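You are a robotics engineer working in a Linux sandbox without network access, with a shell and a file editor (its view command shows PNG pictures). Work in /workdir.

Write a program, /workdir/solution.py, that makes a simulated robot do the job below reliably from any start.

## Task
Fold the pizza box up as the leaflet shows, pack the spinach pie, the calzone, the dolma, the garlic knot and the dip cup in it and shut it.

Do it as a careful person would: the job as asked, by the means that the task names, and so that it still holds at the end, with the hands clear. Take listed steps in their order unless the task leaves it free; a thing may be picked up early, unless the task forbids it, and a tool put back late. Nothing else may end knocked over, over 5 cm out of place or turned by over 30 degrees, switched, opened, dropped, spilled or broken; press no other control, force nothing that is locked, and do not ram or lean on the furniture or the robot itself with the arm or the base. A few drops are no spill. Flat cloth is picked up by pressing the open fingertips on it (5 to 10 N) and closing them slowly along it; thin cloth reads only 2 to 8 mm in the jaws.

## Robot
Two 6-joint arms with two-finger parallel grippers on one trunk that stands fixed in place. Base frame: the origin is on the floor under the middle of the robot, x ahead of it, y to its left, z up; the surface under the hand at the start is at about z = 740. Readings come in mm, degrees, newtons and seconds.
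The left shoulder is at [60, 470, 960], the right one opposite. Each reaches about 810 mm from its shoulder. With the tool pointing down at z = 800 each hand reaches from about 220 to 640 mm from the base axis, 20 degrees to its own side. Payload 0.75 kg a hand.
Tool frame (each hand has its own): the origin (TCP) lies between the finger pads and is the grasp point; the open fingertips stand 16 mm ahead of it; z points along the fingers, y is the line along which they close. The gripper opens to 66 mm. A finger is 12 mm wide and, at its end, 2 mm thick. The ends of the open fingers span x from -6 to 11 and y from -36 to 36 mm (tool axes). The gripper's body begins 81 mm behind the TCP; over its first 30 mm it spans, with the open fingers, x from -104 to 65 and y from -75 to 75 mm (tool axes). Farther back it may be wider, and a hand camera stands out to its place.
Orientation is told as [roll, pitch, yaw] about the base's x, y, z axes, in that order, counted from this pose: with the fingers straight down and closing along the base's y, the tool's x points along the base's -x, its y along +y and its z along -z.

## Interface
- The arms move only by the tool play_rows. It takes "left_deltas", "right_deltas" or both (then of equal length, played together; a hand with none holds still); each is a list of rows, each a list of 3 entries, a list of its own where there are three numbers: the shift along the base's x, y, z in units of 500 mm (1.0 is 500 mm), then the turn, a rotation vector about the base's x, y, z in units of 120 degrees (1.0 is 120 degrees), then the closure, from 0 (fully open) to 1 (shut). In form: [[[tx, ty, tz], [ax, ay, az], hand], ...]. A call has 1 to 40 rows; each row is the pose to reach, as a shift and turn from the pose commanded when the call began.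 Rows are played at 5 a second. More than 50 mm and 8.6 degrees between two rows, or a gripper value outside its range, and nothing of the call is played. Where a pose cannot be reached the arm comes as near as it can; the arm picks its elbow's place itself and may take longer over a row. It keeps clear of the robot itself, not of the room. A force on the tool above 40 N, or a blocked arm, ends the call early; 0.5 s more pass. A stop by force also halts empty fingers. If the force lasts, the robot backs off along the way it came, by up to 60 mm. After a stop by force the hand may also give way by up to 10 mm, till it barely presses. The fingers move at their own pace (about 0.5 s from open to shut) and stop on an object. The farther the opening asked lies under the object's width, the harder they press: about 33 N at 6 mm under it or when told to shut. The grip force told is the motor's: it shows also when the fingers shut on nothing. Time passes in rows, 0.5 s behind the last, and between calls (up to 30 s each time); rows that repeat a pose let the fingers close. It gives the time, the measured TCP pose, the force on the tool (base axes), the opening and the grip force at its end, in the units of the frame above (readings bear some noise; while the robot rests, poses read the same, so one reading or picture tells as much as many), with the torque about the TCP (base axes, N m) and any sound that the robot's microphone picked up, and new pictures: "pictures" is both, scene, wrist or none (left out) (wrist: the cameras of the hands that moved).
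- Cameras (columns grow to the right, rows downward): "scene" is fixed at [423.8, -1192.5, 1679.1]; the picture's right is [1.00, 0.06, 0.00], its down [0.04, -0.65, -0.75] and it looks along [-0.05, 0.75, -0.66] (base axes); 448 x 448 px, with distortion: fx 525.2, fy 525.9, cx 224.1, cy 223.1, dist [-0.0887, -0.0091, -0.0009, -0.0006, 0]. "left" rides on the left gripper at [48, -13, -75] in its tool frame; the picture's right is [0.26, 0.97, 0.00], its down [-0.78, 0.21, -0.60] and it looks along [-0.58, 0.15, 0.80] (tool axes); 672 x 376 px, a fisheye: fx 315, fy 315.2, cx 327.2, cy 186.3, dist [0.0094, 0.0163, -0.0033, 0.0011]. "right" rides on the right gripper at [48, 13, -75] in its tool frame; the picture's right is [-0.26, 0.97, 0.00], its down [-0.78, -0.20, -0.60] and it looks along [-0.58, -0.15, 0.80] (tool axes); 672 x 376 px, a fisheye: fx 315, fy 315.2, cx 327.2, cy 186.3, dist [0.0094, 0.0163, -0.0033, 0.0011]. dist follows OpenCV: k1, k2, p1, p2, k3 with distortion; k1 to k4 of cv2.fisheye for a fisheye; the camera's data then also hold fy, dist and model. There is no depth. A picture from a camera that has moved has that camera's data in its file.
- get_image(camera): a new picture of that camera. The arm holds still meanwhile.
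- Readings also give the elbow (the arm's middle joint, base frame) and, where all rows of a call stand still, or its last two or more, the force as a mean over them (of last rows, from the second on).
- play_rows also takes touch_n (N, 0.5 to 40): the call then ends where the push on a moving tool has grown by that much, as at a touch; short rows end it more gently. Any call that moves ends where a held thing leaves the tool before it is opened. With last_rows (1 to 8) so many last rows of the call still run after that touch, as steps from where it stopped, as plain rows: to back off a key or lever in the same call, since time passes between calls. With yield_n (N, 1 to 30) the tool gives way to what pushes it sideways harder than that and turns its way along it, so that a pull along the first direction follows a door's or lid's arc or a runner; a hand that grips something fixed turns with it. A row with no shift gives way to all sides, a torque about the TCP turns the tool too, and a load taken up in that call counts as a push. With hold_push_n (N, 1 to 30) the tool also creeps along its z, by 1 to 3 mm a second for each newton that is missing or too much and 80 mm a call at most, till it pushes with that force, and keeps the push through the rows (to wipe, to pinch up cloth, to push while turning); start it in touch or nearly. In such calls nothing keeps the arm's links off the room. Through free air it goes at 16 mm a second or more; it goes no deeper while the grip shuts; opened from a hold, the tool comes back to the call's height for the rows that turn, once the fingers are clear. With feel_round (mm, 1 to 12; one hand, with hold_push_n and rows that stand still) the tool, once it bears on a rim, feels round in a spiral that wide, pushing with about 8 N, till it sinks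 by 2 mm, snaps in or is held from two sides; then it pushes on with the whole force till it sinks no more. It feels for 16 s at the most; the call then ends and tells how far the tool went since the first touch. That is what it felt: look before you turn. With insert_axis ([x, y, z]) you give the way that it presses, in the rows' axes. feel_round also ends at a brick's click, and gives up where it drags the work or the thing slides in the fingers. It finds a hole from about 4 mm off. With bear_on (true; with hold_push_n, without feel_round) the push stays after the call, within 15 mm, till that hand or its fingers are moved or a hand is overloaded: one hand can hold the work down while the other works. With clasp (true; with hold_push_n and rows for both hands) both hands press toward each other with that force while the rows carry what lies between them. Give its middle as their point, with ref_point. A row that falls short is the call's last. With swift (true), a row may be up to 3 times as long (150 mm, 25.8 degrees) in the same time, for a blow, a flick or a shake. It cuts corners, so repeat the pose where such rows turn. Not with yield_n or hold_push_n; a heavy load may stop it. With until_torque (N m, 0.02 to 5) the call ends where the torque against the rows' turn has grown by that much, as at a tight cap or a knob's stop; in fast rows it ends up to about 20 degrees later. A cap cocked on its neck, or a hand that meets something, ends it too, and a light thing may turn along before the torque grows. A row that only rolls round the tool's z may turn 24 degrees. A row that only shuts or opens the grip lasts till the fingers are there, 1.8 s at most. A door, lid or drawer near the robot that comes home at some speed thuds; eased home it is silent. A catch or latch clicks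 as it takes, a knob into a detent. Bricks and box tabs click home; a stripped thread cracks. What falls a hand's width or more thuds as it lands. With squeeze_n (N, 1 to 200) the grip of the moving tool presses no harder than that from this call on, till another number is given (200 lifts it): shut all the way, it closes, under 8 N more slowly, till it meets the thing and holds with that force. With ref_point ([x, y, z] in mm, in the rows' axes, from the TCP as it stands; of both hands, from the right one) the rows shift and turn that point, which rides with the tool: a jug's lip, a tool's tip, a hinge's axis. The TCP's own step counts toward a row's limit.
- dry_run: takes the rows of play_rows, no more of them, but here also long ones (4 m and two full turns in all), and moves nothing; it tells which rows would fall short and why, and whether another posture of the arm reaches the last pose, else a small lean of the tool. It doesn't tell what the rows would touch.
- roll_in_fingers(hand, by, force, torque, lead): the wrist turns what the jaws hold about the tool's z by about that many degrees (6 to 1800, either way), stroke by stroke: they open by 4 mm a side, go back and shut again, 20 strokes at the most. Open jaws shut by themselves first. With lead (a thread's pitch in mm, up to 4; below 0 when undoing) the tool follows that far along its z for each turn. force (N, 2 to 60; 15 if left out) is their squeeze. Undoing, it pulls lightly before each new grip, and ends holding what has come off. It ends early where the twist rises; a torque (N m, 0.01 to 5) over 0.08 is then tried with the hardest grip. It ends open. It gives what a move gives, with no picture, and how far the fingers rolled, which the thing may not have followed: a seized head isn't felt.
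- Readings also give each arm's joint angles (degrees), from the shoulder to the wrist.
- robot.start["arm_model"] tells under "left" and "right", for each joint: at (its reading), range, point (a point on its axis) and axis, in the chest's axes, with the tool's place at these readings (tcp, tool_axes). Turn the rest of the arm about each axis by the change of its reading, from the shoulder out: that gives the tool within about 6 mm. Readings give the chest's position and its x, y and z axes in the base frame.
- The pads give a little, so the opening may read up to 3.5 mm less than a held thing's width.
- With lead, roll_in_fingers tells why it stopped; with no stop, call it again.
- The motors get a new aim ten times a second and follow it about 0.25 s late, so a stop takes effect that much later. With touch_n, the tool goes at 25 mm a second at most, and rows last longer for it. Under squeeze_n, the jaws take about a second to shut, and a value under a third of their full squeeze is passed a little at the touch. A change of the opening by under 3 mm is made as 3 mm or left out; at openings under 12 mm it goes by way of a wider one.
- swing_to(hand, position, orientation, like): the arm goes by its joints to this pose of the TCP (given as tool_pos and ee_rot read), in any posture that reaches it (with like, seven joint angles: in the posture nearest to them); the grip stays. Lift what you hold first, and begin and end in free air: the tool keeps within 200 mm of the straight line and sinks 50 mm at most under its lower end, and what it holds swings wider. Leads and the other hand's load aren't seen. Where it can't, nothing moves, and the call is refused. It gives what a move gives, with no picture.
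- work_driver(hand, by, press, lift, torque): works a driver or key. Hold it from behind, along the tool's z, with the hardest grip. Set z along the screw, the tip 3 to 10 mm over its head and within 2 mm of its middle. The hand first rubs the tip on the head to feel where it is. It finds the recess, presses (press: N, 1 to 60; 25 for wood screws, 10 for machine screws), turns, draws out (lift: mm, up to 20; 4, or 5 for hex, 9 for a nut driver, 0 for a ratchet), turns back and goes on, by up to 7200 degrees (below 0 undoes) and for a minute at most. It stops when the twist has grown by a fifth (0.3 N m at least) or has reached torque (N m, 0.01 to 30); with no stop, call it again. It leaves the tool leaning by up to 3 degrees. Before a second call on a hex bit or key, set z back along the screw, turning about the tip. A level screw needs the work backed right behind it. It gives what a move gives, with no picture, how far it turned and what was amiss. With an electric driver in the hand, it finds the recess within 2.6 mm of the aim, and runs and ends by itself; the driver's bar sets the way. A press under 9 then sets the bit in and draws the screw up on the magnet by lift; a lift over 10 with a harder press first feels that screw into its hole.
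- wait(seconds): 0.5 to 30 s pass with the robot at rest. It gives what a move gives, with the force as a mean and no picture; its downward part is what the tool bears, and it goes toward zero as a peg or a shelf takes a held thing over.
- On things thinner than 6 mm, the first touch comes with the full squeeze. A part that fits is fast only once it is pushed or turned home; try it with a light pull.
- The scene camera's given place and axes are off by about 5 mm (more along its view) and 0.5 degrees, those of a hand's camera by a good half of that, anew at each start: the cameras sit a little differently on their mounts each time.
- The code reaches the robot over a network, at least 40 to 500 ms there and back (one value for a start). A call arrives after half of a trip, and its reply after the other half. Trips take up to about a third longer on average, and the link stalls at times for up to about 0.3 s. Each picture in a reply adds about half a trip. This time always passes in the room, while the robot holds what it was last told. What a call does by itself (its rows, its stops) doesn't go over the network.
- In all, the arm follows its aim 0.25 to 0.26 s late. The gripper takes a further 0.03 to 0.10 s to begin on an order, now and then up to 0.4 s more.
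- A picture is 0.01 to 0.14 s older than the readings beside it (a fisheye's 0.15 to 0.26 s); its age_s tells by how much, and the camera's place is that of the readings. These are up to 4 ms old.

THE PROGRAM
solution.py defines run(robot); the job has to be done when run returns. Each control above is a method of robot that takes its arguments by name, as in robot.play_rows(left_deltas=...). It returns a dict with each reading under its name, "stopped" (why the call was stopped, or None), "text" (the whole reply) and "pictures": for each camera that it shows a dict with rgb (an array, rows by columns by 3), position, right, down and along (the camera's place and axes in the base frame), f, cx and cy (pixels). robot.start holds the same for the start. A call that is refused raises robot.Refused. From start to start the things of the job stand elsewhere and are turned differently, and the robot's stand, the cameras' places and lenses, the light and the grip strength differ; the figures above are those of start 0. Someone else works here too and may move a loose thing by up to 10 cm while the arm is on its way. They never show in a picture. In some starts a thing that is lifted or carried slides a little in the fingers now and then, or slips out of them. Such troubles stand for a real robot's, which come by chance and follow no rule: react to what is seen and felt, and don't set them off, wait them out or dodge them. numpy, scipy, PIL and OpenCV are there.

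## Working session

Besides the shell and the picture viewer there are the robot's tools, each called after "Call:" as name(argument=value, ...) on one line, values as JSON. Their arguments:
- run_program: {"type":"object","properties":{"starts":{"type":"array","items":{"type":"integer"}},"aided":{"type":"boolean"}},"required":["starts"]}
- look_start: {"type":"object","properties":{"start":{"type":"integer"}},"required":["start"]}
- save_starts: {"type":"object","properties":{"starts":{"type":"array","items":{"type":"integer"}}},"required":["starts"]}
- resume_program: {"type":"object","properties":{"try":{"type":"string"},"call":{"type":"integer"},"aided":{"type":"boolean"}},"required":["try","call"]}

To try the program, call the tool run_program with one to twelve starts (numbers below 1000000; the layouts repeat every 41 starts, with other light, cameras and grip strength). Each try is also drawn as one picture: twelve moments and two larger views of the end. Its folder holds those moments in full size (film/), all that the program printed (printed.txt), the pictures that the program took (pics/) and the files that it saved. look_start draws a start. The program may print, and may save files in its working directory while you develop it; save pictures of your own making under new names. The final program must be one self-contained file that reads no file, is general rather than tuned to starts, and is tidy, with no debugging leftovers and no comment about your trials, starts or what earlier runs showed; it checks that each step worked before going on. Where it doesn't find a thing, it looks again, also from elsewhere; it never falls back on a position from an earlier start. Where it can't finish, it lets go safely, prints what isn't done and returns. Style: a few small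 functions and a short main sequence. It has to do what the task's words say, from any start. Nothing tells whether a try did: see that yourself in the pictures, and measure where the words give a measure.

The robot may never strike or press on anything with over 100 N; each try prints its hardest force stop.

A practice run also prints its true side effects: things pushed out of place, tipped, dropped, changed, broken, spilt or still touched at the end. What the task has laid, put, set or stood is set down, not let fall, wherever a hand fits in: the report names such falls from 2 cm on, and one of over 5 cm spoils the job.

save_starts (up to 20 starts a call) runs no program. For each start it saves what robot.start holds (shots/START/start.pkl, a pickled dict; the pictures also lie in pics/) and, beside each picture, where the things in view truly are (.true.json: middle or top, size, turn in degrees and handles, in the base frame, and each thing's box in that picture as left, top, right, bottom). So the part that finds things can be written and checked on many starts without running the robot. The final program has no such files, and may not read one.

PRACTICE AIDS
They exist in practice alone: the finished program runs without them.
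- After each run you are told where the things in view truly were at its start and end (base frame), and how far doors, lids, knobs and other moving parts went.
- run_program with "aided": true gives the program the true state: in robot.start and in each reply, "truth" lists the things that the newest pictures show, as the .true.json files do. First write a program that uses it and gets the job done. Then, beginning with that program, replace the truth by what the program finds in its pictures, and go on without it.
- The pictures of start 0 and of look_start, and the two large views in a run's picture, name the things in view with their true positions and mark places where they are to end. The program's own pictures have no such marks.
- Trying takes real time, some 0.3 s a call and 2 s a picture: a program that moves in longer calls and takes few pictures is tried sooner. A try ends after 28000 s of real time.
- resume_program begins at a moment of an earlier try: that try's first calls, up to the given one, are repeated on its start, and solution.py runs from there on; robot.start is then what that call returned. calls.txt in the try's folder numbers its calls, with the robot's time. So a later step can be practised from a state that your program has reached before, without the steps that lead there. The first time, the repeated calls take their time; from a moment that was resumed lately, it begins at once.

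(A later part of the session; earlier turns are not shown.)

```bash
cd /workdir; cat src/g_job.py src/h_room.py src/i_food.py
```

```text
# ---------------------------------------------------------------- looking

# Poses from which the front hand looks, as (x, y, z, yaw, lean toward x, lean toward y); the rear one mirrors them.
ASIDE = (330, 420, 240, 0, 25, 0)
SURVEY = ((340, 170, 240, 0, 25, 0), (420, 200, 220, -150, -15, 0), (400, 330, 220, -90, 0, -15),
          (380, 300, 220, 70, 0, 15), ASIDE)
SURVEY_AGAIN = ((300, 300, 240, 30, 15, 0), (440, 420, 220, -120, -10, -10), (430, 460, 220, 20, 10, 10), ASIDE)
# These are counted from the middle of the blank.
MIDDLE = -80 * Y
LOOKOUT = (0, 250, 170, -90, 0, -10)
CLOSE = ((-60, 200, 90, 0, -10, 25), (20, 140, 110, 30, -30, 10), (0, 110, 100, 90, 0, 25), (0, 50, 120, -90, 0, 35),
         (40, 170, 110, -160, 10, 10), (90, 200, 100, -90, 10, 15), (-80, 210, 100, -60, -20, 10), LOOKOUT)
ASKEW = ((-70, 170, 170, -50, 0, 10), (60, 200, 170, -130, 0, 0), LOOKOUT)
WIDE, NARROW = (45, 35, 25, 16, 10, 6, 4, 3, 3), (20, 14, 9, 6, 4, 3, 3)    # how far edges are sought, round by round


class Job:
    """The robot, and what it knows of the box, the foods and the table."""

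    def __init__(self, robot, reply, mirror):
        self.robot = robot
        self.arms = self.front, self.rear = Arm(1, mirror, reply), Arm(-1, mirror, reply)
        self.scene, self.mirror = Tripod(mirror), mirror
        self.gauge = Gauge([*self.arms, self.scene])
        self.box, self.foods, self.ground = Box(), {}, None
        self.bent = {}    # how far each crease has been bent at the most
        self.felt = set()    # creases that the fingers know to be folded
        self.measured = False

    @property
    def table(self):
        return Hands(self.robot, self.arms)

    @property
    def hands(self):
        return Hands(self.robot, self.arms, self.box.frame())

    def stand(self, hands, arm, pose, about=NONE, **options):
        x, y, z, yaw, lean_x, lean_y = pose
        tip = about + [x, arm.side * y, z]
        R = hands.leaned(arm, tip, hand(arm.side * yaw, lean_x, arm.side * lean_y))
        return hands.travel(arm, Way(tip, R, OPEN), height=self.box.height() + 36, **options)

    def pictures(self, poses, about_box=False):
        """Views of both hands from these poses, and the scene camera's."""
        hands, about = (self.hands, MIDDLE) if about_box else (self.table, NONE)
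        order = sorted(self.arms, key=lambda arm: arm.force[2] < -1)
        if len(poses) > 1:
            for arm in order:
                self.stand(hands, arm, poses[-1], about)
        views = [View(self.stand(hands, arm, pose, about, hold=2, pictures='wrist')['pictures'][arm.name], arm)
                 for arm in order for pose in poses]
        return views + [View(self.robot.get_image(camera='scene')['pictures']['scene'], self.scene)]

    def fit_box(self, views, changed=(), yaws=(), learn=False):
        """Fit the box to the views, after a search over these yaws if any; tells whether it fits well."""
        box = deepcopy(self.box)
        if len(yaws):
            box.pose = search(box, views, yaws)
        for name in changed:
            scan_crease(box, name, views)
        doubt = {name: 8 if name in changed else 2 if abs(angle) > 3 else .2 for name, angle in box.angle.items()}
        support, knowledge = self.gauge.fit(box, views, doubt, WIDE if len(yaws) else NARROW)
        self.quality = support.sum(), misfit(box, views)
        if support.sum() < 35 * len(views) or misfit(box, views) > .02:
            return False
        self.box = box
        if learn:
            self.gauge.learn(*knowledge)
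        return True

    def locate(self, changed=(), poses=(LOOKOUT,), learn=False):
        """Find where the box lies now and how the named creases stand."""
        for poses, about_box in ((poses, True), (ASKEW, True), (SURVEY, False)):
            views = self.pictures(poses, about_box)
            around = self.box.pose[2] + np.arange(-40, 41, 4)
            if (self.fit_box(views, changed, learn=learn) or self.fit_box(views, changed, around, learn)
                    or self.fit_box(views, [name for name in CREASES if name not in self.felt], around)):
                return views
        raise Trouble('the box is not to be seen')

    def seek_foods(self, names, views=()):
        """Find the named foods, in these views or else in new ones."""
        missing, views = set(names), list(views)
        for poses in ([()] if views else []) + [SURVEY, SURVEY_AGAIN]:
            views = (self.pictures(poses) if poses else []) + views
            found = find_foods(list(KINDS), views, self.box)
            self.foods.update(found)
            missing -= set(found)
            if not missing:
                return
        raise Trouble('not to be seen: ' + ', '.join(missing))

    def chart_ground(self, views):
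        """Note where the table top is free to be seen, or lies under the blank or a food."""
        ground = np.uint8(sum(sample(view.table, view.project(MAP)) for view in views) > .9)
        for outline in self.box.faces() + [footprint(*food) for food in self.foods.items()]:
            cv2.fillPoly(ground, [np.int32((outline - MAP[0, 0])[:, 1::-1] / MAP_STEP + .5)], 1)
        ground = cv2.morphologyEx(ground, cv2.MORPH_OPEN, np.ones((3, 3)))
        self.ground = cv2.morphologyEx(ground, cv2.MORPH_CLOSE, np.ones((11, 11))) > 0


def survey(robot, reply, mirror=1):
    """Look over the table: find the blank and the foods, and take the measure of arms and cameras."""
    job, views = Job(robot, reply, mirror), []
    for poses in (SURVEY, SURVEY_AGAIN):
        views += job.pictures(poses)
        if poses is SURVEY:
            for arm in job.arms:
                job.gauge.sight_fingers([view for view in views if view.carrier is arm])
        if job.fit_box(views, yaws=range(-180, 180, 5), learn=True):
            break
    else:
        raise Trouble('the blank is not to be seen')
    if abs(job.box.pose[2]) > 90 and mirror > 0:
        return survey(robot, robot.wait(seconds=.5), -1)
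    job.seek_foods(KINDS, views)
    job.chart_ground(views)
    return job


# ---------------------------------------------------------------- room for the hand

PLATFORM_X, PLATFORM_Z = 182, 100    # the robot's own stand reaches this far over the table
BANDS = (6, 27, 53, PLATFORM_Z, 170)    # heights from which on the room is charted


def hand_points(way):
    """Points on the fingers and on the underside of the gripper's body."""
    fingers = [(2.5 + x * (6 + back / 10), s * (way.opening / 2 + y * min(2 + .47 * back, 22)), 16 - back)
               for back in range(0, 97, 6) for x in (-1, 0, 1) for y in (0, .33, .67, 1) for s in (1, -1)]
    body = [grid(np.linspace(*xs, 9), np.linspace(-y, y, 9), z).reshape(-1, 3)
            for xs, y, z in (((-28, 28), 75, -81.), ((-104, 70), 30, -81.), ((40, 70), 30, -65.))]
    return way.tip + (np.vstack([fingers, *body]) - TIP) @ way.R.T


class Room:
    """How far points are, sideways, from the box's walls, the foods, the stand and what stands behind the box."""

    STEP = 2

    def __init__(self, job, without=None):
        behind = cv2.resize(np.uint8(~job.ground & (MAP[..., 0] > 500)), None, fx=2, fy=2, interpolation=cv2.INTER_NEAREST)
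        foods = [footprint(name, pose) + 25 * Z for name, pose in job.foods.items() if name != without]
        self.maps = []
        for level in BANDS:
            taken = np.roll(behind, int(.3 * level / self.STEP), axis=0)
            taken[:PLATFORM_X // self.STEP] = level < PLATFORM_Z
            for outline in job.box.faces() + foods:
                if outline[:, 2].max() > level:
                    cv2.fillPoly(taken, [self.cells(outline)[:, ::-1].copy()], 1)
            self.maps.append(self.STEP * cv2.distanceTransform(1 - taken, cv2.DIST_L2, 5) - 1)
        self.maps = np.array(self.maps)

    def cells(self, points):
        return np.int32(np.clip((points - MAP[0, 0])[:, :2] / self.STEP + .5, 0, np.array(MAP.shape[:2]) * 2 - 1))

    def around(self, points):
        return self.maps[(np.searchsorted(BANDS[1:], points[:, 2]), *self.cells(points).T)].min()


# ---------------------------------------------------------------- moving the foods

SQUEEZE = 4    # soft food keeps a dent from about 7 N on
CARRY = 60    # how high a food is lifted: just over the walls
# Where each food goes in the box (x, y, yaw), in the order of packing. The row with the calzone lies to the robot's left.
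SLOTS = {'dolma': (50, -38, 90), 'dip cup': (-47, -32, 0), 'garlic knot': (9, -38, 0),
         'spinach pie': (42, 37, 0), 'calzone': (-35, 38, 0)}
Target = namedtuple('Target', 'cost pose z')
Transfer = namedtuple('Transfer', 'cost arm pick put target')


def in_box(job, name, pose, slack=0):
    origin, axes = job.box.frame()
    return (abs((footprint(name, pose) - origin) @ axes + 2 * Y)[:, :2] <= 77 + slack).all()


def packed(job, name):
    return in_box(job, name, job.foods[name], 4)


def box_targets(job, name):
    """Places in the box, the nearer to the food's own slot the better."""
    x, y, yaw = SLOTS[name]
    slot, (origin, axes) = np.array([x, y * job.mirror - 1, 0]), job.box.frame()
    spots = [*(slot + grid(range(-6, 7, 3), range(-6, 7, 3)).reshape(-1, 3)), *grid(range(-64, 65, 8), range(-64, 65, 8)).reshape(-1, 3)]
    targets = [Target(np.linalg.norm(spot - slot) + 20 * (twist % 180 > 0), np.r_[(origin + axes @ spot)[:2], job.box.pose[2] + yaw + twist], 4)
               for spot in spots for twist in (0, 90, 180, 270)]
    return [target for target in targets if in_box(job, name, target.pose)]


def table_targets(job, name, busy):
    """Places on the table outside the busy area, the nearer to the food and to easy reach the better."""
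    spare = cv2.distanceTransform(np.uint8(job.ground & ~busy), cv2.DIST_L2, 5) * MAP_STEP
    size = np.linalg.norm(footprint(name, NONE), axis=1).max()
    spots = MAP[::4, ::4][(spare > size + 12)[::4, ::4]]
    return [Target(np.linalg.norm(spot[:2] - job.foods[name][:2]) / 20 + abs(spot[0] - 400) / 12 + abs(spot[1]) / 20,
                   np.r_[spot[:2], yaw], 1) for spot in spots if 260 < spot[0] < 600 for yaw in (0, 90, 180, 270)]


def plan_transfer(job, name, targets, margin):
    """The best arm, grip and target for a food: upright, within reach, and with `margin` mm round food and fingers."""
    kind, pose, room = KINDS[name], job.foods[name], Room(job, name)
    floor, best = 3 * in_box(job, name, pose, 20), Transfer(np.inf, *[None] * 4)
    outline = np.vstack([np.linspace(a, b, 6) for a, b in zip(footprint(name, NONE), np.roll(footprint(name, NONE), 1, 0))] + [NONE])

    def tight(points, wanted):
        clear = room.around(points)
        return np.inf if clear < 1 else 3 * max(wanted - clear, 0)

    def grip(place, z, R, gap):
        return Way(np.array([*place[:2], z + kind.level]) + kind.depth * R[:, 2], R, min(kind.width + gap, OPEN))

    def reaches(arm, way):
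        return all(arm.solve(way.tip + rise * Z, way.R)[1] > 2 for rise in (0, CARRY + 4))

    targets = [t._replace(cost=t.cost + tight(outline @ turn(t.pose[2] * Z).T + [*t.pose[:2], 10], margin)) for t in targets]
    targets = sorted((t for t in targets if t.cost < np.inf), key=lambda t: t.cost)
    round_food = len(kind.turns) == 1
    twists = range(0, 360, 30) if round_food else (0, 180)
    leans = sorted(product((0, 10, -10, 20, -20, 30, -30), (0, 6, -6, 12, -12)), key=lambda l: abs(l[0]) + 4 * abs(l[1]))
    for (lean, tilt), twist, arm in product(leans, twists, job.arms):
        cost, R = abs(lean) / 2 + 2 * abs(tilt), hand(0, lean, tilt)
        pick = grip(pose, floor, turn((pose[2] + twist) * Z) @ R, 18)
        if not targets or cost + targets[0].cost >= best.cost or not reaches(arm, pick):
            continue
        if room.around(hand_points(pick)) < 3:
            pick = pick._replace(opening=kind.width + 9)
            cost += 10
        cost += tight(hand_points(pick), 8) + abs(arm.solve(*pick[:2])[0][5]) / 100
        for target in targets[:400]:
            if cost + target.cost >= best.cost:
                break
            put = grip(target.pose, target.z, turn((target.pose[2] + twist * (not round_food)) * Z) @ R, 8)
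            total = cost + target.cost + tight(hand_points(put), margin)
            if total < best.cost and reaches(arm, put):
                best = Transfer(total, arm, pick, put, target)
    return best if best.arm else None


def look_closely(job, name, arm, way):
    """Look at a food from just above a grip; tells how far it is from where it was thought to be."""
    above = Way(way.tip - 75 * way.R[:, 2], way.R, OPEN)
    above = above._replace(R=job.table.leaned(arm, above.tip, above.R))
    view = View(job.table.travel(arm, above, hold=2, pictures='wrist')['pictures'][arm.name], arm)
    before = job.foods[name]
    pose, score = examine(name, [view], job.box, before, 20)
    job.seen = pose, score, view
    if score < LIKE:
        job.seek_foods([name])
        return np.inf
    job.foods[name] = pose
    return np.linalg.norm(pose[:2] - before[:2])


def carry(job, name, plan):
    """Take a food, set it down at its target and let go; tells whether it stayed in the fingers all the way."""
    hands, arm, pick, put = job.table, plan.arm, plan.pick, plan.put

    def holding():
        return abs(arm.width - KINDS[name].width) < 10

    def let_go(way):
        hands.move(arm, way._replace(opening=max(way.opening, arm.width + 8)), hold=3, squeeze_n=200)
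        hands.move(arm, Way(way.tip + CARRY * Z, way.R), step=15)

    hands.move(arm, pick._replace(tip=pick.tip + 40 * Z), hold=1)
    hands.move(arm, pick, step=8, hold=2)
    hands.move(arm, pick._replace(opening=0), hold=8, squeeze_n=SQUEEZE)
    if not holding():
        let_go(pick)
        return False
    try:
        hands.move(arm, Way(pick.tip + 10 * Z, pick.R), Way(pick.tip + CARRY * Z, pick.R), step=10, carrying=True)
        hands.travel(arm, Way(put.tip + CARRY * Z, put.R), height=CARRY, hold=1, carrying=True)
        if holding():
            hands.move(arm, Way(put.tip + 25 * Z, put.R), step=10, hold=1, carrying=True)
            hands.move(arm, put._replace(opening=0), step=5, hold=2, carrying=True)
    except Trouble:
        if holding():
            hands.travel(arm, pick._replace(opening=0), height=CARRY + 10)
            let_go(pick)
        return False
    if not holding():
        return False
    let_go(put)
    job.foods[name] = plan.target.pose
    return True


def move_food(job, name, targets, margin):
    """Bring a food to the best of the targets, and see where it has ended up. False if none can be reached."""
    for _ in range(4):
        plan = plan_transfer(job, name, targets, margin)
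        if plan is None:
            return False
        job.stand(job.table, next(arm for arm in job.arms if arm is not plan.arm), ASIDE)
        if look_closely(job, name, plan.arm, plan.pick) < 12:
            break
    arm, plan = plan.arm, plan_transfer(job, name, targets, margin)
    if plan and plan.arm is arm:
        job.table.travel(arm, plan.pick._replace(tip=plan.pick.tip + CARRY * Z), height=CARRY + 10)
        if carry(job, name, plan):
            look_closely(job, name, arm, plan.put)
        else:
            job.seek_foods([name])
    return True


def pack(job, name):
    if not move_food(job, name, box_targets(job, name), 5):
        move_food(job, name, table_targets(job, name, busy_area(job)), 20)


def busy_area(job):
    """The part of the table that the box crosses on its way to the work places, and that the hands need there."""
    busy, box = np.zeros(MAP.shape[:2], np.uint8), deepcopy(job.box)
    areas = [np.array([(170, -325, 0), (560, -325, 0), (560, 390, 0), (170, 390, 0)])]
    for box.pose in np.linspace(job.box.pose, [*OUTER, 0], 12):
        areas += box.faces()
    for area in areas:
        cv2.fillPoly(busy, [np.int32((area - MAP[0, 0])[:, 1::-1] / MAP_STEP + .5)], 1)
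    return cv2.dilate(busy, np.ones((5, 5))) > 0


def in_the_way(job):
    busy = busy_area(job)
    return [name for name, pose in job.foods.items() if not packed(job, name)
            and sample(busy, (footprint(name, pose) - MAP[0, 0])[:, 1::-1] / MAP_STEP).any()]


def clear_table(job):
    """Set the foods that lie in the way aside."""
    for _ in range(10):
        names = sorted(in_the_way(job), key=lambda name: -abs(job.foods[name][1]))
        if not any(move_food(job, name, table_targets(job, name, busy_area(job)), 20) for name in names):
            return
```

```bash
cd /workdir; cat src/j_fold.py src/k_shut.py src/l_main.py
```

```text
# ---------------------------------------------------------------- sliding the box

# Where the box's floor is brought to, so that the arms reach the work.
OUTER, INNER, CENTRAL = (396, 135), (355, 135), (392, 30)


def drag(job, place):
    """Slide the box to a place and square it, with one hand on its floor and one on its lid."""
    hands, room, plans = job.table, Room(job), {}
    poses = np.linspace(job.box.pose, [*place, 0], 9)
    for arm, ys in ((job.front, (50, 20, 75)), (job.rear, (-230, -270, -300))):
        R, options = hand(-90 * arm.side, 0, 10 * arm.side), []
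        for x, y in product((0, 35, -35, 70, -70), ys):
            tips = [np.array([*pose[:2], 4]) + turn(pose[2] * Z) @ [x, y, 0] for pose in poses]
            ways = [Way(tip, hands.leaned(arm, tip, R), 0) for tip in tips]
            lean = max(np.linalg.norm(rotvec(way.R @ R.T)) for way in ways)
            options.append((lean + abs(x) / 10 + abs(y - ys[0]) / 10 + 3 * max(20 - room.around(hand_points(ways[0])), 0), ways))
        ways = min(options, key=lambda option: option[0])[1]
        hands.press(arm, *ways[0].tip[:2], ways[0].R, 8)
        plans[arm] = [b._replace(force=2.8 * unit(b.tip - a.tip) - 8 * Z) for a, b in zip(ways, ways[1:])]
    job.box.pose = poses[-1]
    hands.move_both(plans, step=12, hold=2)
    hands.move_both({arm: [ways[-1]._replace(force=-2 * Z), Way(ways[-1].tip + 25 * Z, ways[-1].R)] for arm, ways in plans.items()})


def bring(job, place):
    """Have the box lie square at a place, with nothing in the way."""
    for _ in range(5):
        clear_table(job)
        if (abs(job.box.pose - [*place, 0]) < [6, 14, 2]).all():
            return
        drag(job, place)
        job.locate()


# ---------------------------------------------------------------- folding

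# worker: 1 for the front arm; spot: where along the crease it works; length: of the panel; moment (N mm) that
# bends the crease; push against the edge that lets the finger lift it; bend: how far it is bent over so as to
# spring back to `rest`; least: the angle that will do; hold: where the other hand bears down (x, y, yaw, lean, opening).
Fold = namedtuple('Fold', 'place worker spot length moment push bend rest least hold')
FOLDS = {
    'near side': Fold(OUTER, 1, 5, 49.2, 250, 14, 151, 90, 86, (25, -30, 90, -33, OPEN)),
    'far side': Fold(INNER, 1, 5, 49.2, 250, 14, 151, 90, 86, (-45, -30, 90, -33, OPEN)),
    'far wing': Fold(INNER, -1, -255, 39.5, 230, 16, 156, 95, 90, (-35, -230, -90, 33, 56)),
    'flap': Fold(INNER, -1, 0, 40, 220, 16, 98, 62, 48, (0, -190, -90, 28, 56)),
    'near wing': Fold(OUTER, -1, -255, 39.5, 230, 16, 156, 95, 90, (27, -230, -90, 35, 50))}
SPRING_BACK = .65    # the share of a further bend that stays


class Crease:
    """Folds one panel up from the table with one fingertip, while the other hand holds the box down."""

    def __init__(self, job, name):
        self.fold, self.hands, self.out = FOLDS[name], job.hands, PANELS[name].out
        self.worker, self.holder = job.arms[::self.fold.worker]
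        self.sideways = abs(self.out[0]) * self.fold.worker * Y    # along the crease, away from the other hand
        self.root = self.out * (self.out @ PANELS[name].hinge) + self.fold.spot * abs(np.cross(Z, self.out))
        self.length, self.lift = self.fold.length, self.fold.moment / self.fold.length

    def axes(self, outward, sideways=0):
        return hand(-90 * abs(self.out[0]), *(outward * self.out + sideways * self.sideways)[:2])

    def way(self, r, z, R, opening, force=NONE):
        return by_finger(self.root + r * self.out + z * Z, R, self.out, opening, force)

    def force(self, angle, inward, onward):
        c, s = cos_sin(angle)
        return onward * (c * Z - s * self.out) - inward * (c * self.out + s * Z)

    def on_face(self, angle, opening, r, share=1):
        """The fingertip on the panel's outer face, bending it further."""
        c, s = cos_sin(angle)
        onward = self.lift * (.9 + angle / 300) + np.clip((angle - 130) / 2, 0, 8 * (self.length > 45))
        return self.way(r * c + 1.5 * s, r * s + 1.5 - 1.5 * c, self.axes(11, 12), opening, share * self.force(angle, 0, onward))

    def move(self, *ways, **options):
        self.hands.move_against(self.worker, self.holder, *ways, **options)

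    def hold_down(self):
        x, y, yaw, lean, opening = self.fold.hold
        self.hands.press(self.holder, x, y, self.hands.leaned(self.holder, np.array([x, y, 4]), hand(yaw, 0, lean)), 22, opening)

    def seat(self, R, opening, r):
        """Set the finger on the table, push it against the panel's edge, and take that as the true place."""
        self.hands.travel(self.worker, self.way(self.length + 6, 20, R, opening), height=max(20, self.hands.goal(self.worker).tip[2].clip(0, 85)))
        self.move(self.way(self.length + 6, 8, R, opening), step=8)
        self.move(self.way(self.length + 6, 0, R, opening, -4 * Z), step=3, hold=1)
        self.move(self.way(r, 0, R, opening, -self.fold.push * self.out - 2 * Z), hold=2)
        self.root = self.root + np.clip(self.hands.miss(self.worker) * abs(self.out + Z), -5, 5)

    def raise_edge(self):
        """Lift the edge by friction, far enough for a fingertip to get under it afterward."""
        R, L = self.axes(8), self.length
        self.seat(R, 58, L)
        self.move(*[self.way(*(L * np.array(cos_sin(a))), R, 58, self.force(a, self.fold.push, min(a / 16, 1) * self.lift))
                    for a in (0, 0, 6, 14, 23, 32, 38)], step=12, hold=1)
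        self.move(self.way(L + 8, L / 2, R, 58), step=8)

    def sweep(self, bend):
        """Get under the raised edge and carry the panel over."""
        R, L, ways = self.axes(11, 12), self.length, []
        self.root = self.root + self.sideways * (30 if L > 45 else 10)
        self.seat(R, 60, L - 1)
        for a in (10, 15, *range(20, 90, 10)):
            c, s = cos_sin(a)
            force = self.force(a, self.fold.push * np.clip((75 - a) / 50, 0, 1), self.lift * (.9 + a / 300))
            ways.append(self.way(L * c + 1.5 * s - 1, np.clip(L * s - 7 - a / 15, 0, L - 16), R, 60, force))
        self.bend_over(ways + [self.on_face(a, 20 if a > 90 else 40, L - 16) for a in (*np.arange(90, bend, 10), bend)], bend)

    def press_over(self, angle, bend):
        """Bend a panel that already stands, with shut fingers."""
        r = self.length - 14
        self.root = self.root + self.sideways * (30 if self.length > 45 else 0)
        self.hands.travel(self.worker, self.way(r * cos_sin(angle)[0] + 18, r * cos_sin(angle)[1] - 3, self.axes(11, 12), 0))
        self.bend_over([self.on_face(a, 0, r, np.clip((a - angle + 10) / 40, 0, 1))
                        for a in (*np.arange(angle, bend, 10), bend)], bend)

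    def bend_over(self, ways, bend):
        """Bend, give the crease time to set, and let it come back gently."""
        self.move(*ways, step=6, hold=1)
        self.hands.wait(15)
        back = [way._replace(force=.3 * way.force) for way in ways[::-1][:max(1, int(bend - 95) // 10)]]
        self.move(*back, self.way(0, self.length + 25, ways[-1].R, ways[-1].opening), step=8)


def fold_up(job, name):
    """Fold a side, a wing or the flap up, by the strokes that its present angle calls for."""
    fold = FOLDS[name]
    bring(job, fold.place)
    crease, angle = Crease(job, name), job.box.angle[name]
    short = fold.rest - angle
    bend = min(job.bent[name] + short / SPRING_BACK, 166) if name in job.bent and short < 15 else job.bent.get(name, fold.bend)
    crease.hold_down()
    if angle < 8:
        crease.raise_edge()
    if angle < 45:
        crease.sweep(bend)
    else:
        crease.press_over(angle, bend)
    job.bent[name], job.box.angle[name] = bend, fold.rest


def fold_ear(job, name):
    """Pinch an ear of a standing side and swing it into the box."""
    bring(job, INNER)
    hands, arm = job.hands, job.front
    sx, sy = np.sign(PANELS[name].hinge[:2])
    height, start, bend, rest = 35, job.box.angle[name], (148 if sy > 0 else 158), (88 if sy > 0 else 94)
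    root = np.array([sx * (92 + height * cos_sin(job.box.angle[PANELS[name].parent])[0]), sy * 93.3, height])

    def way(angle, opening, rise=0):
        tip = root + turn(sx * sy * angle * Z) @ [0, sy * 39, rise]
        return Way(tip, hands.leaned(arm, tip, hand(sx * sy * (angle - 90))), opening)

    if not job.rear.force.any():
        x, y = (0, -40) if sy > 0 else (0, -235)
        hands.press(job.rear, x, y, hands.leaned(job.rear, np.array([x, y, 4]), hand(-90, 0, -30)), 15)
    hands.travel(arm, way(start - 18, 53, 35))
    hands.move(arm, way(start - 18, 53), way(start - 15, 33), way(start - 10, 16), step=10, hold=1)
    hands.move(arm, way(start - 5, 0), hold=4, squeeze_n=15)
    if arm.width > 1:
        hands.move(arm, *[way(a, 0) for a in (*np.arange(start + 10, bend, 15), bend)], hold=2)
        hands.wait(12)
        if arm.width > 1:
            job.felt.add(name)
        hands.move(arm, way(120, 0), way(100, 0), way(rest, 0))
        job.box.angle[name] = rest
    here = hands.goal(arm)
    hands.move(arm, *[Way(here.tip, here.R, 16)] * 3, Way(here.tip + 45 * Z, hands.leaned(arm, here.tip + 45 * Z, here.R)), squeeze_n=200)


def on_inner_wall(wall, top, inner, r):
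    """A point on the inner wall's outer face at these crease angles, the wall's direction and its normal."""
    def heading(angle):
        return np.array([0, *cos_sin(angle)])

    total = wall + top + inner
    point = np.array([0, 96.6, 1.5]) + 48.9 * heading(wall) + 6.8 * heading(wall + top) + r * heading(total)
    return point + 1.5 * heading(total - 90), heading(total), heading(total + 90)


def raise_front_edge(hands, arm):
    """Lift the inner wall's edge by friction."""
    R, ways = hand(0, 0, 8), []
    hands.travel(arm, by_finger([0, 203, 20], R, Y, 58))
    hands.move(arm, by_finger([0, 203, 8], R, Y, 58), step=6, hold=1)
    hands.move(arm, by_finger([0, 203, -1.5], R, Y, 58), step=3, hold=2)
    hands.move(arm, by_finger([0, 197.5, -1.5], R, Y, 58, -14 * Y), hold=3)
    for total in (4, 9, 16, 24, 32, 40, 48, 56):
        inner = min(.42 * total, 14)
        point, along, normal = on_inner_wall(.4 * inner, total - 1.4 * inner, inner, 45.7)
        ways.append(by_finger(point - Z, R, Y, 58, 5 * min(total / 32, 1) * normal - 14 * along))
    hands.move(arm, *ways, step=4, hold=1)
    hands.move(arm, by_finger([0, 208, 50], R, Y, 58), step=6)


def roll_front(hands, arm):
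    """Get under the raised edge, stand the front wall up and roll the inner wall over the ears."""
    def push(wall, top, inner, r, lean, opening, force, drop=0):
        point, _, normal = on_inner_wall(wall, top, inner, r)
        point = point + [0, 2 * (wall + top + inner < 150), -drop]
        opening = (99 - point[1]) / cos_sin(lean)[0] if opening is None else opening    # the other finger backs the wall
        return by_finger(point, hand(0, 0, lean), -Y, min(opening, 64), force * normal)

    hands.move(arm, *[Way([0, y, z], hand(0, 0, 32), 0) for y, z in ((212, 25), (210, .5), (196, .5))], step=8)
    hands.move(arm, *[push(*angles, 46, 32, 0, 2.5, 12) for angles in ((2, 17, 3), (12, 24, 6), (25, 28, 10), (42, 30, 12))], step=6)
    hands.move(arm, push(55, 32, 12, 34, 30, 20, 3), push(70, 36, 12, 34, 30, 40, 3), push(83, 42, 12, 34, 30, 60, 3), step=6, hold=1)
    hands.move(arm, push(87, 55, 13, 34, 28, 55, 3.5), push(87, 66, 14, 34, 26, None, 3.5), step=4, hold=1)
    hands.move(arm, *[push(88, *row, None, 4.5) for row in ((78, 14, 36, 24), (90, 16, 38, 20), (94, 30, 41, 12),
                                                             (94, 45, 42, 6), (95, 62, 43, 4))], step=4, hold=1)
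    hands.move(arm, by_finger([0, 72, 4], hand(0, 0, 4), -Y, 27, -7 * Z), step=3, hold=2)


def lock_front(hands, arm):
    """Squeeze the double wall and rock it till its tabs click into the floor; tells whether they did."""
    R = hand(0, 0, -4)
    hands.move(arm, by_finger([0, 72, 4], R, -Y, 28), step=3, hold=1)
    heard = hands.move(arm, *[by_finger([0, y, 4], R, -Y, 101 - y, 2 * Y) for y in (78, 84)],
                       Way([0, 95, 4], R, 0, -4 * Z), step=2, hold=3)['heard']
    for lean in (-10, 8, -10, 8, -10):
        heard += hands.move(arm, Way([0, 94, 5], hand(0, 0, lean), 0, -10 * Z), twist=3, hold=2)['heard']
        if lean < 0 and 'click' in heard:
            break
    hands.move(arm, Way([0, 93.2, 10], hand(0), 26), Way([0, 93.2, 75], hand(0)))
    hands.move(arm, Way([0, 91, 62], hand(60), 0), Way([0, 91, 53], hand(60)))
    heard += hands.move(arm, Way([0, 91, 52], hand(60), 0, -22 * Z), hold=3)['heard']
    hands.move(arm, Way([0, 92, 52], hand(60)), Way([0, 92, 80], hand(60)))
    return 'click' in heard


FRONT = ('front wall', 'wall top', 'inner wall')


def fold_front(job):
    bring(job, INNER)
    hands = job.hands
    hands.press(job.rear, 0, -45, hands.leaned(job.rear, np.array([0, -45, 4]), hand(-90, 0, -25)), 15)
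    raise_front_edge(hands, job.front)
    roll_front(hands, job.front)
    job.box.angle.update(dict.fromkeys(FRONT, 90))
    if lock_front(hands, job.front):
        job.felt.update(FRONT)


# ---------------------------------------------------------------- shutting

def toward_back(angle):
    return np.array([0, -cos_sin(angle)[0], cos_sin(angle)[1]])


def on_lid(wall, lid, r):
    """The point of the lid that is r from its crease, at these angles of back wall and lid."""
    return np.array([0, -96.7, 1.5]) + 49 * toward_back(wall) + r * toward_back(wall + lid)


def behind_lid(wall, lid, r, lean=-45, force=0):
    """Fingertips against the lid's outer face."""
    R, normal = hand(90, 0, lean), toward_back(wall + lid + 90)
    tip = on_lid(wall, lid, 183) + (183 - r) * R[:, 2] if wall + lid < 45 else on_lid(wall, lid, r)
    return Way(tip - 1.5 * normal + 6 * R[:, 0] * np.clip((135 - wall - lid) / 30, -1, 1), R, 53, force * normal)


def raise_lid(hands, arm, flap):
    """Lift the lid by its flap till it stays up far enough for the fingers to get under it."""
    def pinch(total, opening):
        c, s = cos_sin(total)
        force = min(total / 14, 1) * (3 * np.array([0, c, -s]) + 1.6 * np.array([0, s, c]))
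        return Way(on_lid(.4 * total, .6 * total, 183) + 10 * toward_back(total + flap), hand(0, 0, flap - 90 + total), opening, force)

    start, end = pinch(0, 36), pinch(15, 0)._replace(force=NONE)
    hands.travel(arm, start._replace(tip=start.tip - 45 * start.R[:, 2]))
    hands.move(arm, start, step=10)
    hands.move(arm, pinch(0, 0), hold=4, squeeze_n=15)
    hands.move(arm, *[pinch(total, 0) for total in (10, 20, 30, 40, 52)], hold=1)
    hands.wait(4)
    hands.move(arm, pinch(40, 0), pinch(28, 0), end, *[end._replace(opening=33)] * 3,
               Way(end.tip - 50 * end.R[:, 2], end.R), squeeze_n=200)


def swing_lid_over(hands, arm, holder):
    R = hand(90, 0, -45)
    hands.travel(arm, Way([0, -375, 60], R, 53), height=150)
    hands.move(arm, Way([0, -365, 12], R), Way([0, -305, 10], R), behind_lid(3, 20, 150), step=12)
    grip = hands.goal(holder)._replace(force=-8 * Z - 2 * Y)
    ways = [behind_lid(*row) for row in ((10, 20, 145), (20, 20, 145), (30, 20, 145), (45, 20, 130, -55), (60, 20, 100, -68),
                                         (75, 25, 85, -70), (90, 30, 80, -70), (90, 45, 75, -55, 4), (90, 55, 65, -42, 5),
                                         (90, 64, 60, -35, 6))]
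    hands.move_both({arm: ways, holder: [grip] * len(ways)}, step=12)


def tuck_flap(hands, arm, presser):
    """Push the flap's edge back over the front wall and let it slide down the fingers as the lid is pressed."""
    R = hand(0, 0, 38)

    def both(y, z, push, lid, press, **options):
        hands.move_both({arm: [Way([0, y, z], R, 0, -push * Y)], presser: [behind_lid(90, lid, 65, -35, press)]}, **options)

    both(125, 57, 0, 66, 4, step=8)
    both(95, 56, 1.5, 66, 4.75, step=4, hold=1)
    both(81, 56, 4, 66, 6, step=4, hold=1)
    for lid, press in ((74, 6), (80, 8), (84, 10)):
        both(81, 56, 4, lid, press, step=3, hold=1)
    both(92, 58, 0, 86, 12, step=4)
    both(110, 62, 0, 88, 12, step=4, hold=1)


def press_lid(hands, arm, presser):
    R = hand(0, 0, 25)
    hands.move(arm, Way([0, 110, 90], R), Way([0, 70, 90], R))
    hands.move_both({arm: [Way([0, 72, 70], R, 0), Way([0, 74, 52], R, 0, -12 * Z)],
                     presser: [behind_lid(90, 90, 65, -35, 4)] * 2}, step=5, hold=2)
    tip, Q = hands.goal(presser)[:2]
    hands.move(presser, Way(tip, Q), Way(tip + 40 * Z, Q), Way(tip + [0, -150, 100], Q))
    hands.wait(15)
    hands.move(arm, Way([0, 74, 54], R), Way([0, 74, 70], R))


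def shut(job):
    bring(job, CENTRAL)
    hands, front, rear = job.hands, job.front, job.rear
    grip = Way(np.array([-45, 93.2, 36]), hand(0, -50, 0))
    hands.travel(front, grip._replace(tip=grip.tip + 39 * Z, opening=30))
    hands.move(front, grip, step=10, hold=1)
    hands.move(front, grip._replace(opening=0), hold=4, squeeze_n=200)
    hands.move(front, grip._replace(force=-8 * Z), hold=1)
    raise_lid(hands, rear, min(job.box.angle['flap'], 63))
    job.box.angle.update({'back wall': 90, 'lid': 90, 'flap': 87})
    swing_lid_over(hands, rear, front)
    away = grip.tip - 40 * grip.R[:, 2]
    hands.move(front, grip, *[grip._replace(opening=20)] * 3, Way(away, grip.R), Way(away + 60 * Y, grip.R),
               Way([-40, 220, 110], hand(0, -10, 0)), Way([0, 190, 110], hand(0, 10, 25)), Way([0, 150, 110], hand(0, 0, 45), 0))
    tuck_flap(hands, front, rear)
    press_lid(hands, front, rear)


# ---------------------------------------------------------------- the job

# what: for the report; act: does it; done: tells whether it is done; moves: the creases that it may change.
Step = namedtuple('Step', 'what act done moves')


def steps():
    def standing(name):
        return Step(f'fold the {name} up', lambda job: fold_up(job, name),
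                    lambda job: job.box.angle[name] >= FOLDS[name].least, [name])

    def ear(name):
        return Step(f'fold the {name} in', lambda job: fold_ear(job, name),
                    lambda job: name in job.felt and job.box.angle[name] > 60, [name])

    def food(name):
        return Step(f'pack the {name}', lambda job: pack(job, name), lambda job: packed(job, name), [])

    return [Step('bring the blank within reach', measure_arms, lambda job: job.measured, []),
            standing('near side'), standing('far side'),
            *map(ear, ('near back ear', 'far back ear', 'near front ear', 'far front ear')),
            Step('roll the front wall in', fold_front, lambda job: job.felt.issuperset(FRONT), FRONT),
            standing('far wing'), standing('flap'), standing('near wing'),
            Step('centre the box', lambda job: bring(job, CENTRAL), lambda job: job.box.pose[1] < CENTRAL[1] + 20, []),
            *map(food, SLOTS),
            Step('shut the lid', shut, lambda job: job.box.angle['back wall'] + job.box.angle['lid'] > 174, ['back wall', 'lid'])]


def measure_arms(job):
    """Lay the blank at the work place and look at it from the postures that the work needs."""
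    bring(job, OUTER)
    job.locate(poses=CLOSE, learn=True)
    job.measured = True


def achieve(job, step, tries=4):
    """Do a step, look at the result, and do it again till it has worked."""
    for _ in range(tries):
        if step.done(job):
            return
        try:
            step.act(job)
        except Trouble as trouble:
            print(f'{step.what}: {trouble}')
            let_go(job)
        job.locate(step.moves)
    if not step.done(job):
        raise Trouble(f'{tries} tries did not do it')


def let_go(job):
    """Open the fingers a little and draw both hands back along themselves."""
    for arm in job.arms:
        tip, R = arm.goal
        if tip[2] < 80:
            clear = tip - 45 * R[:, 2]
            job.table.move(arm, Way(tip, R, arm.width + 8), Way(tip, R), Way(clear, job.table.leaned(arm, clear, R)), step=8, squeeze_n=200)
```

```bash
cd /workdir/dev; cat mk.sh wrap.py m.py core.py mock2.py dry.py mont.py
```

```text
#!/bin/sh
cd /workdir; cat src/[a-y]_*.py dev/wrap.py ${1:-dev/m.py} > solution.py

# ================================================================ DEV WRAPPER
import pickle, sys, types, time, traceback
np.set_printoptions(suppress=True, precision=1, linewidth=200)
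OUT = []
def say(*a): OUT.append(' '.join(str(x) for x in a).replace('. ', ' ').replace('  ', ' ').replace('  ', ' '))
_sol = sys.modules['sol'] = types.ModuleType('sol')
for _n, _c in list(globals().items()):
    if isinstance(_c, type) and _c.__module__ == Trouble.__module__ and _c is not Trouble: _c.__module__ = 'sol'; setattr(_sol, _n, _c)
def _pack(p): return dict(p, rgb=cv2.imencode('.png', p['rgb'])[1])
def _unpack(p): return dict(p, rgb=cv2.imdecode(p['rgb'], 1))
def _vget(v): return dict(picture=_pack(v.picture), carrier=v.carrier, q=v.q, mount=v.mount, slip=v.slip, eye=v.eye, axes=v.axes)
def _vset(v, d): v.__dict__.update(d); v.picture = _unpack(v.picture); v.classify()
View.__getstate__ = _vget; View.__setstate__ = _vset
class Tape:
    def __init__(s, robot, n=0): s.r = robot; s.start = robot.start; s.n = n; s.t = []; s.Refused = robot.Refused; s.truth = {}; s.see(robot.start)
    def see(s, r):
        s.fresh = {t['name']: t for t in r.get('truth', [])}; s.truth.update(s.fresh)
    def __reduce__(s): return (list, ())
    def __getattr__(s, n):
        def f(**k):
            r = getattr(s.r, n)(**k); s.n += 1; s.see(r)
            s.t.append((s.n, n, {a: b for a, b in r.items() if a != 'pictures'}))
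            if r.get('stopped'): say(s.n, 'STOP', r['stopped'][:110])
            for l in r['text'].split('\n'):
                if 'out of reach' in l or 'short' in l: say(s.n, 'SHORT', l[:200])
            return r
        return f
RESUME = None
def truthbox(T, m=1):
    A = []; B = []
    if 'pizza box' in T: A.append(0j); B.append(complex(*T['pizza box']['centre'][:2]))
    for k, v in {'front wall': 96.6j, 'back wall': -96.7j, 'left side': 91.5, 'right side': -91.5}.items():
        if 'pizza box ' + k in T: A.append(v); B.append(complex(*T['pizza box ' + k]['pivot'][:2]))
    if len(A) < 2: return None
    A = np.array(A); B = np.array(B); z = ((B - B.mean()) * np.conj(A - A.mean())).sum(); z /= abs(z); c = B.mean() - z * A.mean()
    yaw = np.degrees(np.angle(z)); b = Box(c.real, m * c.imag, yaw if m > 0 else (360 - yaw) % 360 - 180)
    for n in CREASES:
        k = n.replace('far', 'left' if m > 0 else 'right').replace('near', 'right' if m > 0 else 'left').replace('wing', 'lid wing').replace('flap', 'lid flap')
        b.angle[n] = T.get('pizza box ' + k, {}).get('now', np.nan)
    return b
def abbr(n): return ''.join(w[0] for w in n.split()) if ' ' in n and n not in ('far wing', 'near wing') else {'far wing': 'Fwg', 'near wing': 'Nwg'}.get(n, n)
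def spy(owner, name, after):
    f = getattr(owner, name) if owner else globals()[name]
    def g(*a, **k):
        r = f(*a, **k); after(r, *a, **k); return r
    setattr(owner, name, g) if owner else globals().__setitem__(name, g)
def _pics(job, *a, **k): job.robot.truth = {}; return _p(job, *a, **k)
_p = Job.pictures; Job.pictures = _pics
def _fit(job, views, changed=(), yaws=(), learn=False):
    t = job.robot; pickle.dump((job, views, changed, yaws, t.truth), open('fit%03d.pkl' % t.n, 'wb')) if not len(yaws) or not job.foods else 0
    r = _f(job, views, changed, yaws, learn); tb = truthbox(t.truth, job.mirror); b = job.box
    say(t.n, 'fit' if r else 'NOFIT', int(job.quality[0]), '%.3f' % job.quality[1], b.pose.round(), (b.pose - tb.pose).round(1) if tb else '',
        *['%s=%.0f/%.0f' % (abbr(n), a, tb.angle[n] if tb else np.nan) for n, a in b.angle.items() if n in changed or tb and abs(a - tb.angle[n]) > 4])
    return r
_f = Job.fit_box; Job.fit_box = _fit
def _close(r, job, name, *a):
    t = job.robot; pose, score, view = job.seen; T = t.truth.get(name)
    pickle.dump((job, name, t.truth), open('food%03d.pkl' % t.n, 'wb'))
    say(t.n, 'see', name[:5], pose.round(), '%.2f' % score, 'd=%.0f' % r, T and (pose[:2] - np.array(T['centre'][:2]) * [1, job.mirror]).round(), T and (T['centre'][2] - 740, T['tilt']))
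spy(None, 'look_closely', _close)
spy(None, 'carry', lambda r, job, name, plan: say(job.robot.n, 'carry' if r else 'CARRYFAIL', name[:5], plan.arm.name[0], 'cost %.0f' % plan.cost, plan.target.pose.round(), 'w', plan.arm.width))
spy(Job, 'seek_foods', lambda r, job, names, *a: say(job.robot.n, 'seek', *[(n[:4], *map(int, job.foods[n])) for n in names]))
def _mv(r, hands, plans, **k):
    t = hands.robot
    for a in plans: LOG.append('%d %s %s e%s F%s w%.1f %s' % (t.n, 'FK'[a.side < 0], hands.goal(a).tip.round(), hands.miss(a).round(1), hands.goal(a).force.round(), a.width, r['heard']))
    tb = t.fresh and [(abbr(n[10:]), round(x['now'])) for n, x in t.fresh.items() if abs(x.get('now', 0)) > 2]
    if tb: LOG.append('      ' + ' '.join('%s=%d' % x for x in sorted(tb)) + ' ' + str(t.fresh.get('pizza box', {}).get('centre', '')))
LOG = []; spy(Hands, 'move_both', _mv)
def print(*a): say('PRINT', *a)
def run(robot):
    t = Tape(robot); first = 0; t0 = time.time()
    try:
        if RESUME:
            job, t.n, first = pickle.load(open('/workdir/runs/%s/stage%02d.pkl' % RESUME, 'rb')); job.robot = t
        else: job = survey(t, t.start)
        for i, step in list(enumerate(steps()))[first:globals().get('LAST')]:
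            pickle.dump((job, t.n, i), open('stage%02d.pkl' % i, 'wb')); say(t.n, '==', i, step.what)
            achieve(job, step)
        for arm in job.arms: job.stand(job.table, arm, ASIDE)
        say('DONE')
    except Trouble as e: say('GAVE UP', e)
    except Exception: say(traceback.format_exc())
    finally:
        say(t.n, 'calls', round(time.time() - t0), 's real')
        open('out.txt', 'w').write('\n'.join(OUT) + '\n'); open('log.txt', 'w').write('\n'.join(LOG).replace('. ', ' ').replace('  ', ' ').replace('  ', ' ') + '\n'); pickle.dump(t.t, open('tape.pkl', 'wb'))
import glob,pickle,sys,time,json
exec(''.join(open(f).read() for f in sorted(glob.glob('/workdir/src/[a-y]_*.py'))))
np.set_printoptions(suppress=True,precision=2,linewidth=200)
def truthbox(T,m=1):
    T={t['name']:t for t in T};A=[];B=[]
    if 'pizza box' in T: A.append(0j);B.append(complex(*T['pizza box']['centre'][:2]))
    for k,v in{'front wall':96.6j,'back wall':-96.7j,'left side':91.5,'right side':-91.5}.items():
        if 'pizza box '+k in T: A.append(v);B.append(complex(*T['pizza box '+k]['pivot'][:2]))
    if len(A)<2: return None
    A=np.array(A);B=np.array(B);z=((B-B.mean())*np.conj(A-A.mean())).sum();z/=abs(z);c=B.mean()-z*A.mean()
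    yaw=np.degrees(np.angle(z))
    b=Box(c.real,m*c.imag,yaw if m>0 else (180-yaw+180)%360-180)
    for n in CREASES:
        k=n.replace('far','left' if m>0 else 'right').replace('near','right' if m>0 else 'left').replace('wing','lid wing').replace('flap','lid flap')
        b.angle[n]=T.get('pizza box '+k,{}).get('now',np.nan)
    return b
def draw(view,box,reach=4,sc=1):
    im=cv2.resize(view.picture['rgb'],None,fx=sc,fy=sc,interpolation=cv2.INTER_CUBIC)
    rims=box.rims();i,o,g=match_outline(view,rims,box.faces(),reach);uv=view.project(rims[0])
    P=lambda p:tuple(int(x) for x in np.round((p+.5)*sc-.5))
    for p in uv: cv2.circle(im,P(p),0,(0,0,255),-1)
    for p,e in zip(uv[i],o): cv2.circle(im,P(p),1,(255,255,0) if abs(e)<1.2 else (255,0,0),-1)
    return im
def show(ims,cols,name='/workdir/dev/v.png'):
    h=max(i.shape[0] for i in ims);w=max(i.shape[1] for i in ims);W=np.zeros((h*-(-len(ims)//cols),w*cols,3),'u1')
    for k,i in enumerate(ims): W[k//cols*h:,k%cols*w:][:i.shape[0],:i.shape[1]]=i
    cv2.imwrite(name,W[...,::-1])
exec(open('/workdir/dev/wrap.py').read())
def load(run,f='views.pkl'): return pickle.load(open(glob.glob(f'/workdir/runs/{run}')[0]+'/'+f,'rb'))
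STARTS=[0,2,6,7,12,16,19,22,25,34,36,38]
def truefoods(T,box,m=1):
    "true food poses, carried into the frame in which the box is where it was fitted"
    tb=truthbox(T,m);T={t['name']:t for t in T};c,Q=box.frame();c2,Q2=tb.frame()
    return {n:np.r_[(c+Q@Q2.T@((np.array(T[n]['centre'])-TABLE)*[1,m,1]-c2))[:2],(T[n]['yaw'] if m>0 else 180-T[n]['yaw'])+box.pose[2]-tb.pose[2]] for n in KINDS if n in T}
def ferr(n,p,t):
    k=len(KINDS[n].turns)*5;return np.r_[p[:2]-t[:2],(p[2]-t[2]+k/2)%k-k/2 if k>5 else 0]
from core import *
from scipy.spatial import cKDTree
def boxpts(x,y,z,s=10):
    g=np.stack(np.meshgrid(*[np.linspace(a,b,max(2,int(abs(b-a)/s)+1)) for a,b in(x,y,z)]),-1).reshape(-1,3)
    return g[((g==g.min(0))|(g==g.max(0))).any(1)]
BODY=np.vstack([boxpts((-28,28),(-75,75),(-111,-81)),boxpts((-104,70),(-30,30),(-125,-81)),boxpts((40,70),(-30,30),(-81,-65)),boxpts((-30,30),(-30,30),(-200,-111))])
def handpts(p,R,w):
    f=[[x*(1+k/60)+2.5,s*(w/2+y*min(2+k*.47,22)),16-k] for k in range(0,97,6) for x in(-6,0,6) for y in(0,1) for s in(1,-1)]
    return p+np.vstack([BODY,f])@R.T
def rpy(r): return Rotation.from_euler('xyz',r,degrees=True).as_matrix()@DOWN
class Mock:
    class Refused(Exception): pass
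    def __init__(s,k=0,quiet=False):
        s.st=st=pickle.load(open(f'/workdir/shots/{k}/start.pkl','rb'));s.tag='';s.quiet=quiet
        s.P={h:(np.array(st[h+'_tool_pos']),rpy(st[h+'_ee_rot']),0) for h in('left','right')};s.n=0;s.t=0;s.start=s.rep()
    def rep(s):
        r={'stopped':None,'text':'','pictures':s.st['pictures'],'time':s.t,'heard':'click'}
        for h,(p,R,g) in s.P.items(): r.update({h+'_tool_pos':p,h+'_ee_rot':Rotation.from_matrix(R@DOWN).as_euler('xyz',degrees=True),h+'_width':66*(1-g) if g<1 else getattr(s,"w",2.3),h+'_wrist_force':[0,0,0]})
        return r
    def wait(s,seconds): s.n+=1;s.t+=seconds;return s.rep()
    def get_image(s,camera): s.n+=1;return s.rep()
    def play_rows(s,**k):
        s.n+=1;P0=dict(s.P);rows={h:k[h+'_deltas'] for h in s.P if h+'_deltas' in k};warn={};s.t+=.5
        def W(k,v):warn[k]=min(warn.get(k,1e9),round(float(v)))
        for i in range(len(next(iter(rows.values())))):
            s.t+=.2
            for h in rows:
                t,a,g=rows[h][i];p=P0[h][0]+500*np.array(t);R=turn(120*np.array(a))@P0[h][1]
                if np.linalg.norm(p-s.P[h][0])>50 or np.linalg.norm(rotvec(R@s.P[h][1].T))>8.6 or not 0<=g<=1: W('STEP '+h,i)
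                s.P[h]=(p,R,g)
            Xs={h:handpts(p,R,66*(1-g)) for h,(p,R,g) in s.P.items()}
            d=cKDTree(Xs['left']).query(Xs['right'],distance_upper_bound=50)[0].min()
            if d<20: W('hands',d)
            for h in rows:
                x=Xs[h];m=x[:,2]<835
                if m.any() and x[m,0].min()<188: W('platform '+h,x[m,0].min()-178)
                if x[:len(BODY),2].min()<795: W('low body '+h,x[:len(BODY),2].min()-740)
                m=(x[:,2]<1010)&(x[:,1]<135)&(x[:,1]>-430)
                if m.any() and (e:=(528+.36*(x[m,2]-740)-x[m,0]).min())<5: W('leaflet '+h,e)
        if warn and not s.quiet: print(s.tag,'call',s.n,warn)
        return s.rep()
if __name__=='__main__':
    import os,runpy;os.chdir('/tmp')
    for k in map(int,sys.argv[1:]):
        m=Mock(k);runpy.run_path('/workdir/solution.py')['run'](m);print(k,m.n,'calls',round(m.t),'s')
from mock2 import *
import mock2,os
from maps import truth
def dry(k,quiet=False):
    m=Mock(k,quiet);T=list(truth(k).values());mir=1 if abs(truthbox(T).pose[2])<90 else -1
    job=Job(m,m.start,mir);job.box=truthbox(T,mir);job.box.angle=dict.fromkeys(CREASES,0.);job.foods=truefoods(T,job.box,mir)
    for n in('garlic knot','dip cup'):
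        if n in job.foods: job.foods[n][2]=0
    if len(job.foods)<5: print(k,'only',list(job.foods));return
    job.ground=(MAP[...,0]>230)&(abs(MAP[...,1])<600)&~((MAP[...,0]>600)&(mir*MAP[...,1]<100)&(mir*MAP[...,1]>-330))&(MAP[...,0]<850)
    G=Job.fit_box.__globals__;G['View']=lambda *a:None;Job.fit_box=lambda *a,**k:True
    G['examine']=lambda name,v,b,spot,r:(spot,1)
    c0=G.setdefault('carry0',G['carry']);log=[]
    def carry(job,name,plan):
        m.w=KINDS[name].width;r=c0(job,name,plan);m.w=2.3;log.append(f"{name[:4]}:{'FK'[plan.arm.side<0]}{np.degrees(np.arccos(-plan.pick.R[2,2])):.0f}/{plan.cost:.0f}"+('' if r else '!'));return r
    G['carry']=carry;job.pictures(SURVEY);t=time.time()
    for i,s in enumerate(steps()):
        m.tag=f'{k} {s.what}'
        try: achieve(job,s,2)
        except Trouble as e: print(m.tag,'GAVE UP',e);break
    print(k,m.n,'calls',round(m.t),'s',round(time.time()-t),'cpu',*log)
if __name__=='__main__':
    for k in sys.argv[1:]: dry(int(k))
import sys,glob
from PIL import Image,ImageDraw
# usage: mont.py cols scale files...
cols=int(sys.argv[1]);sc=float(sys.argv[2]);fs=sys.argv[3:]
ims=[]
for f in fs:
    m=Image.open(f).convert('RGB')
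    if m.size==(672,376): m=m.rotate(180)
    m=m.resize((int(m.width*sc),int(m.height*sc)),Image.BICUBIC)
    ImageDraw.Draw(m).text((3,3),f.split('/')[-1][:-4],fill=(255,255,0))
    ims.append(m)
w=max(m.width for m in ims);h=max(m.height for m in ims)
W=Image.new('RGB',(w*cols,h*((len(ims)+cols-1)//cols)))
for i,m in enumerate(ims): W.paste(m,(w*(i%cols),h*(i//cols)))
W.save('/workdir/dev/v.png')
```

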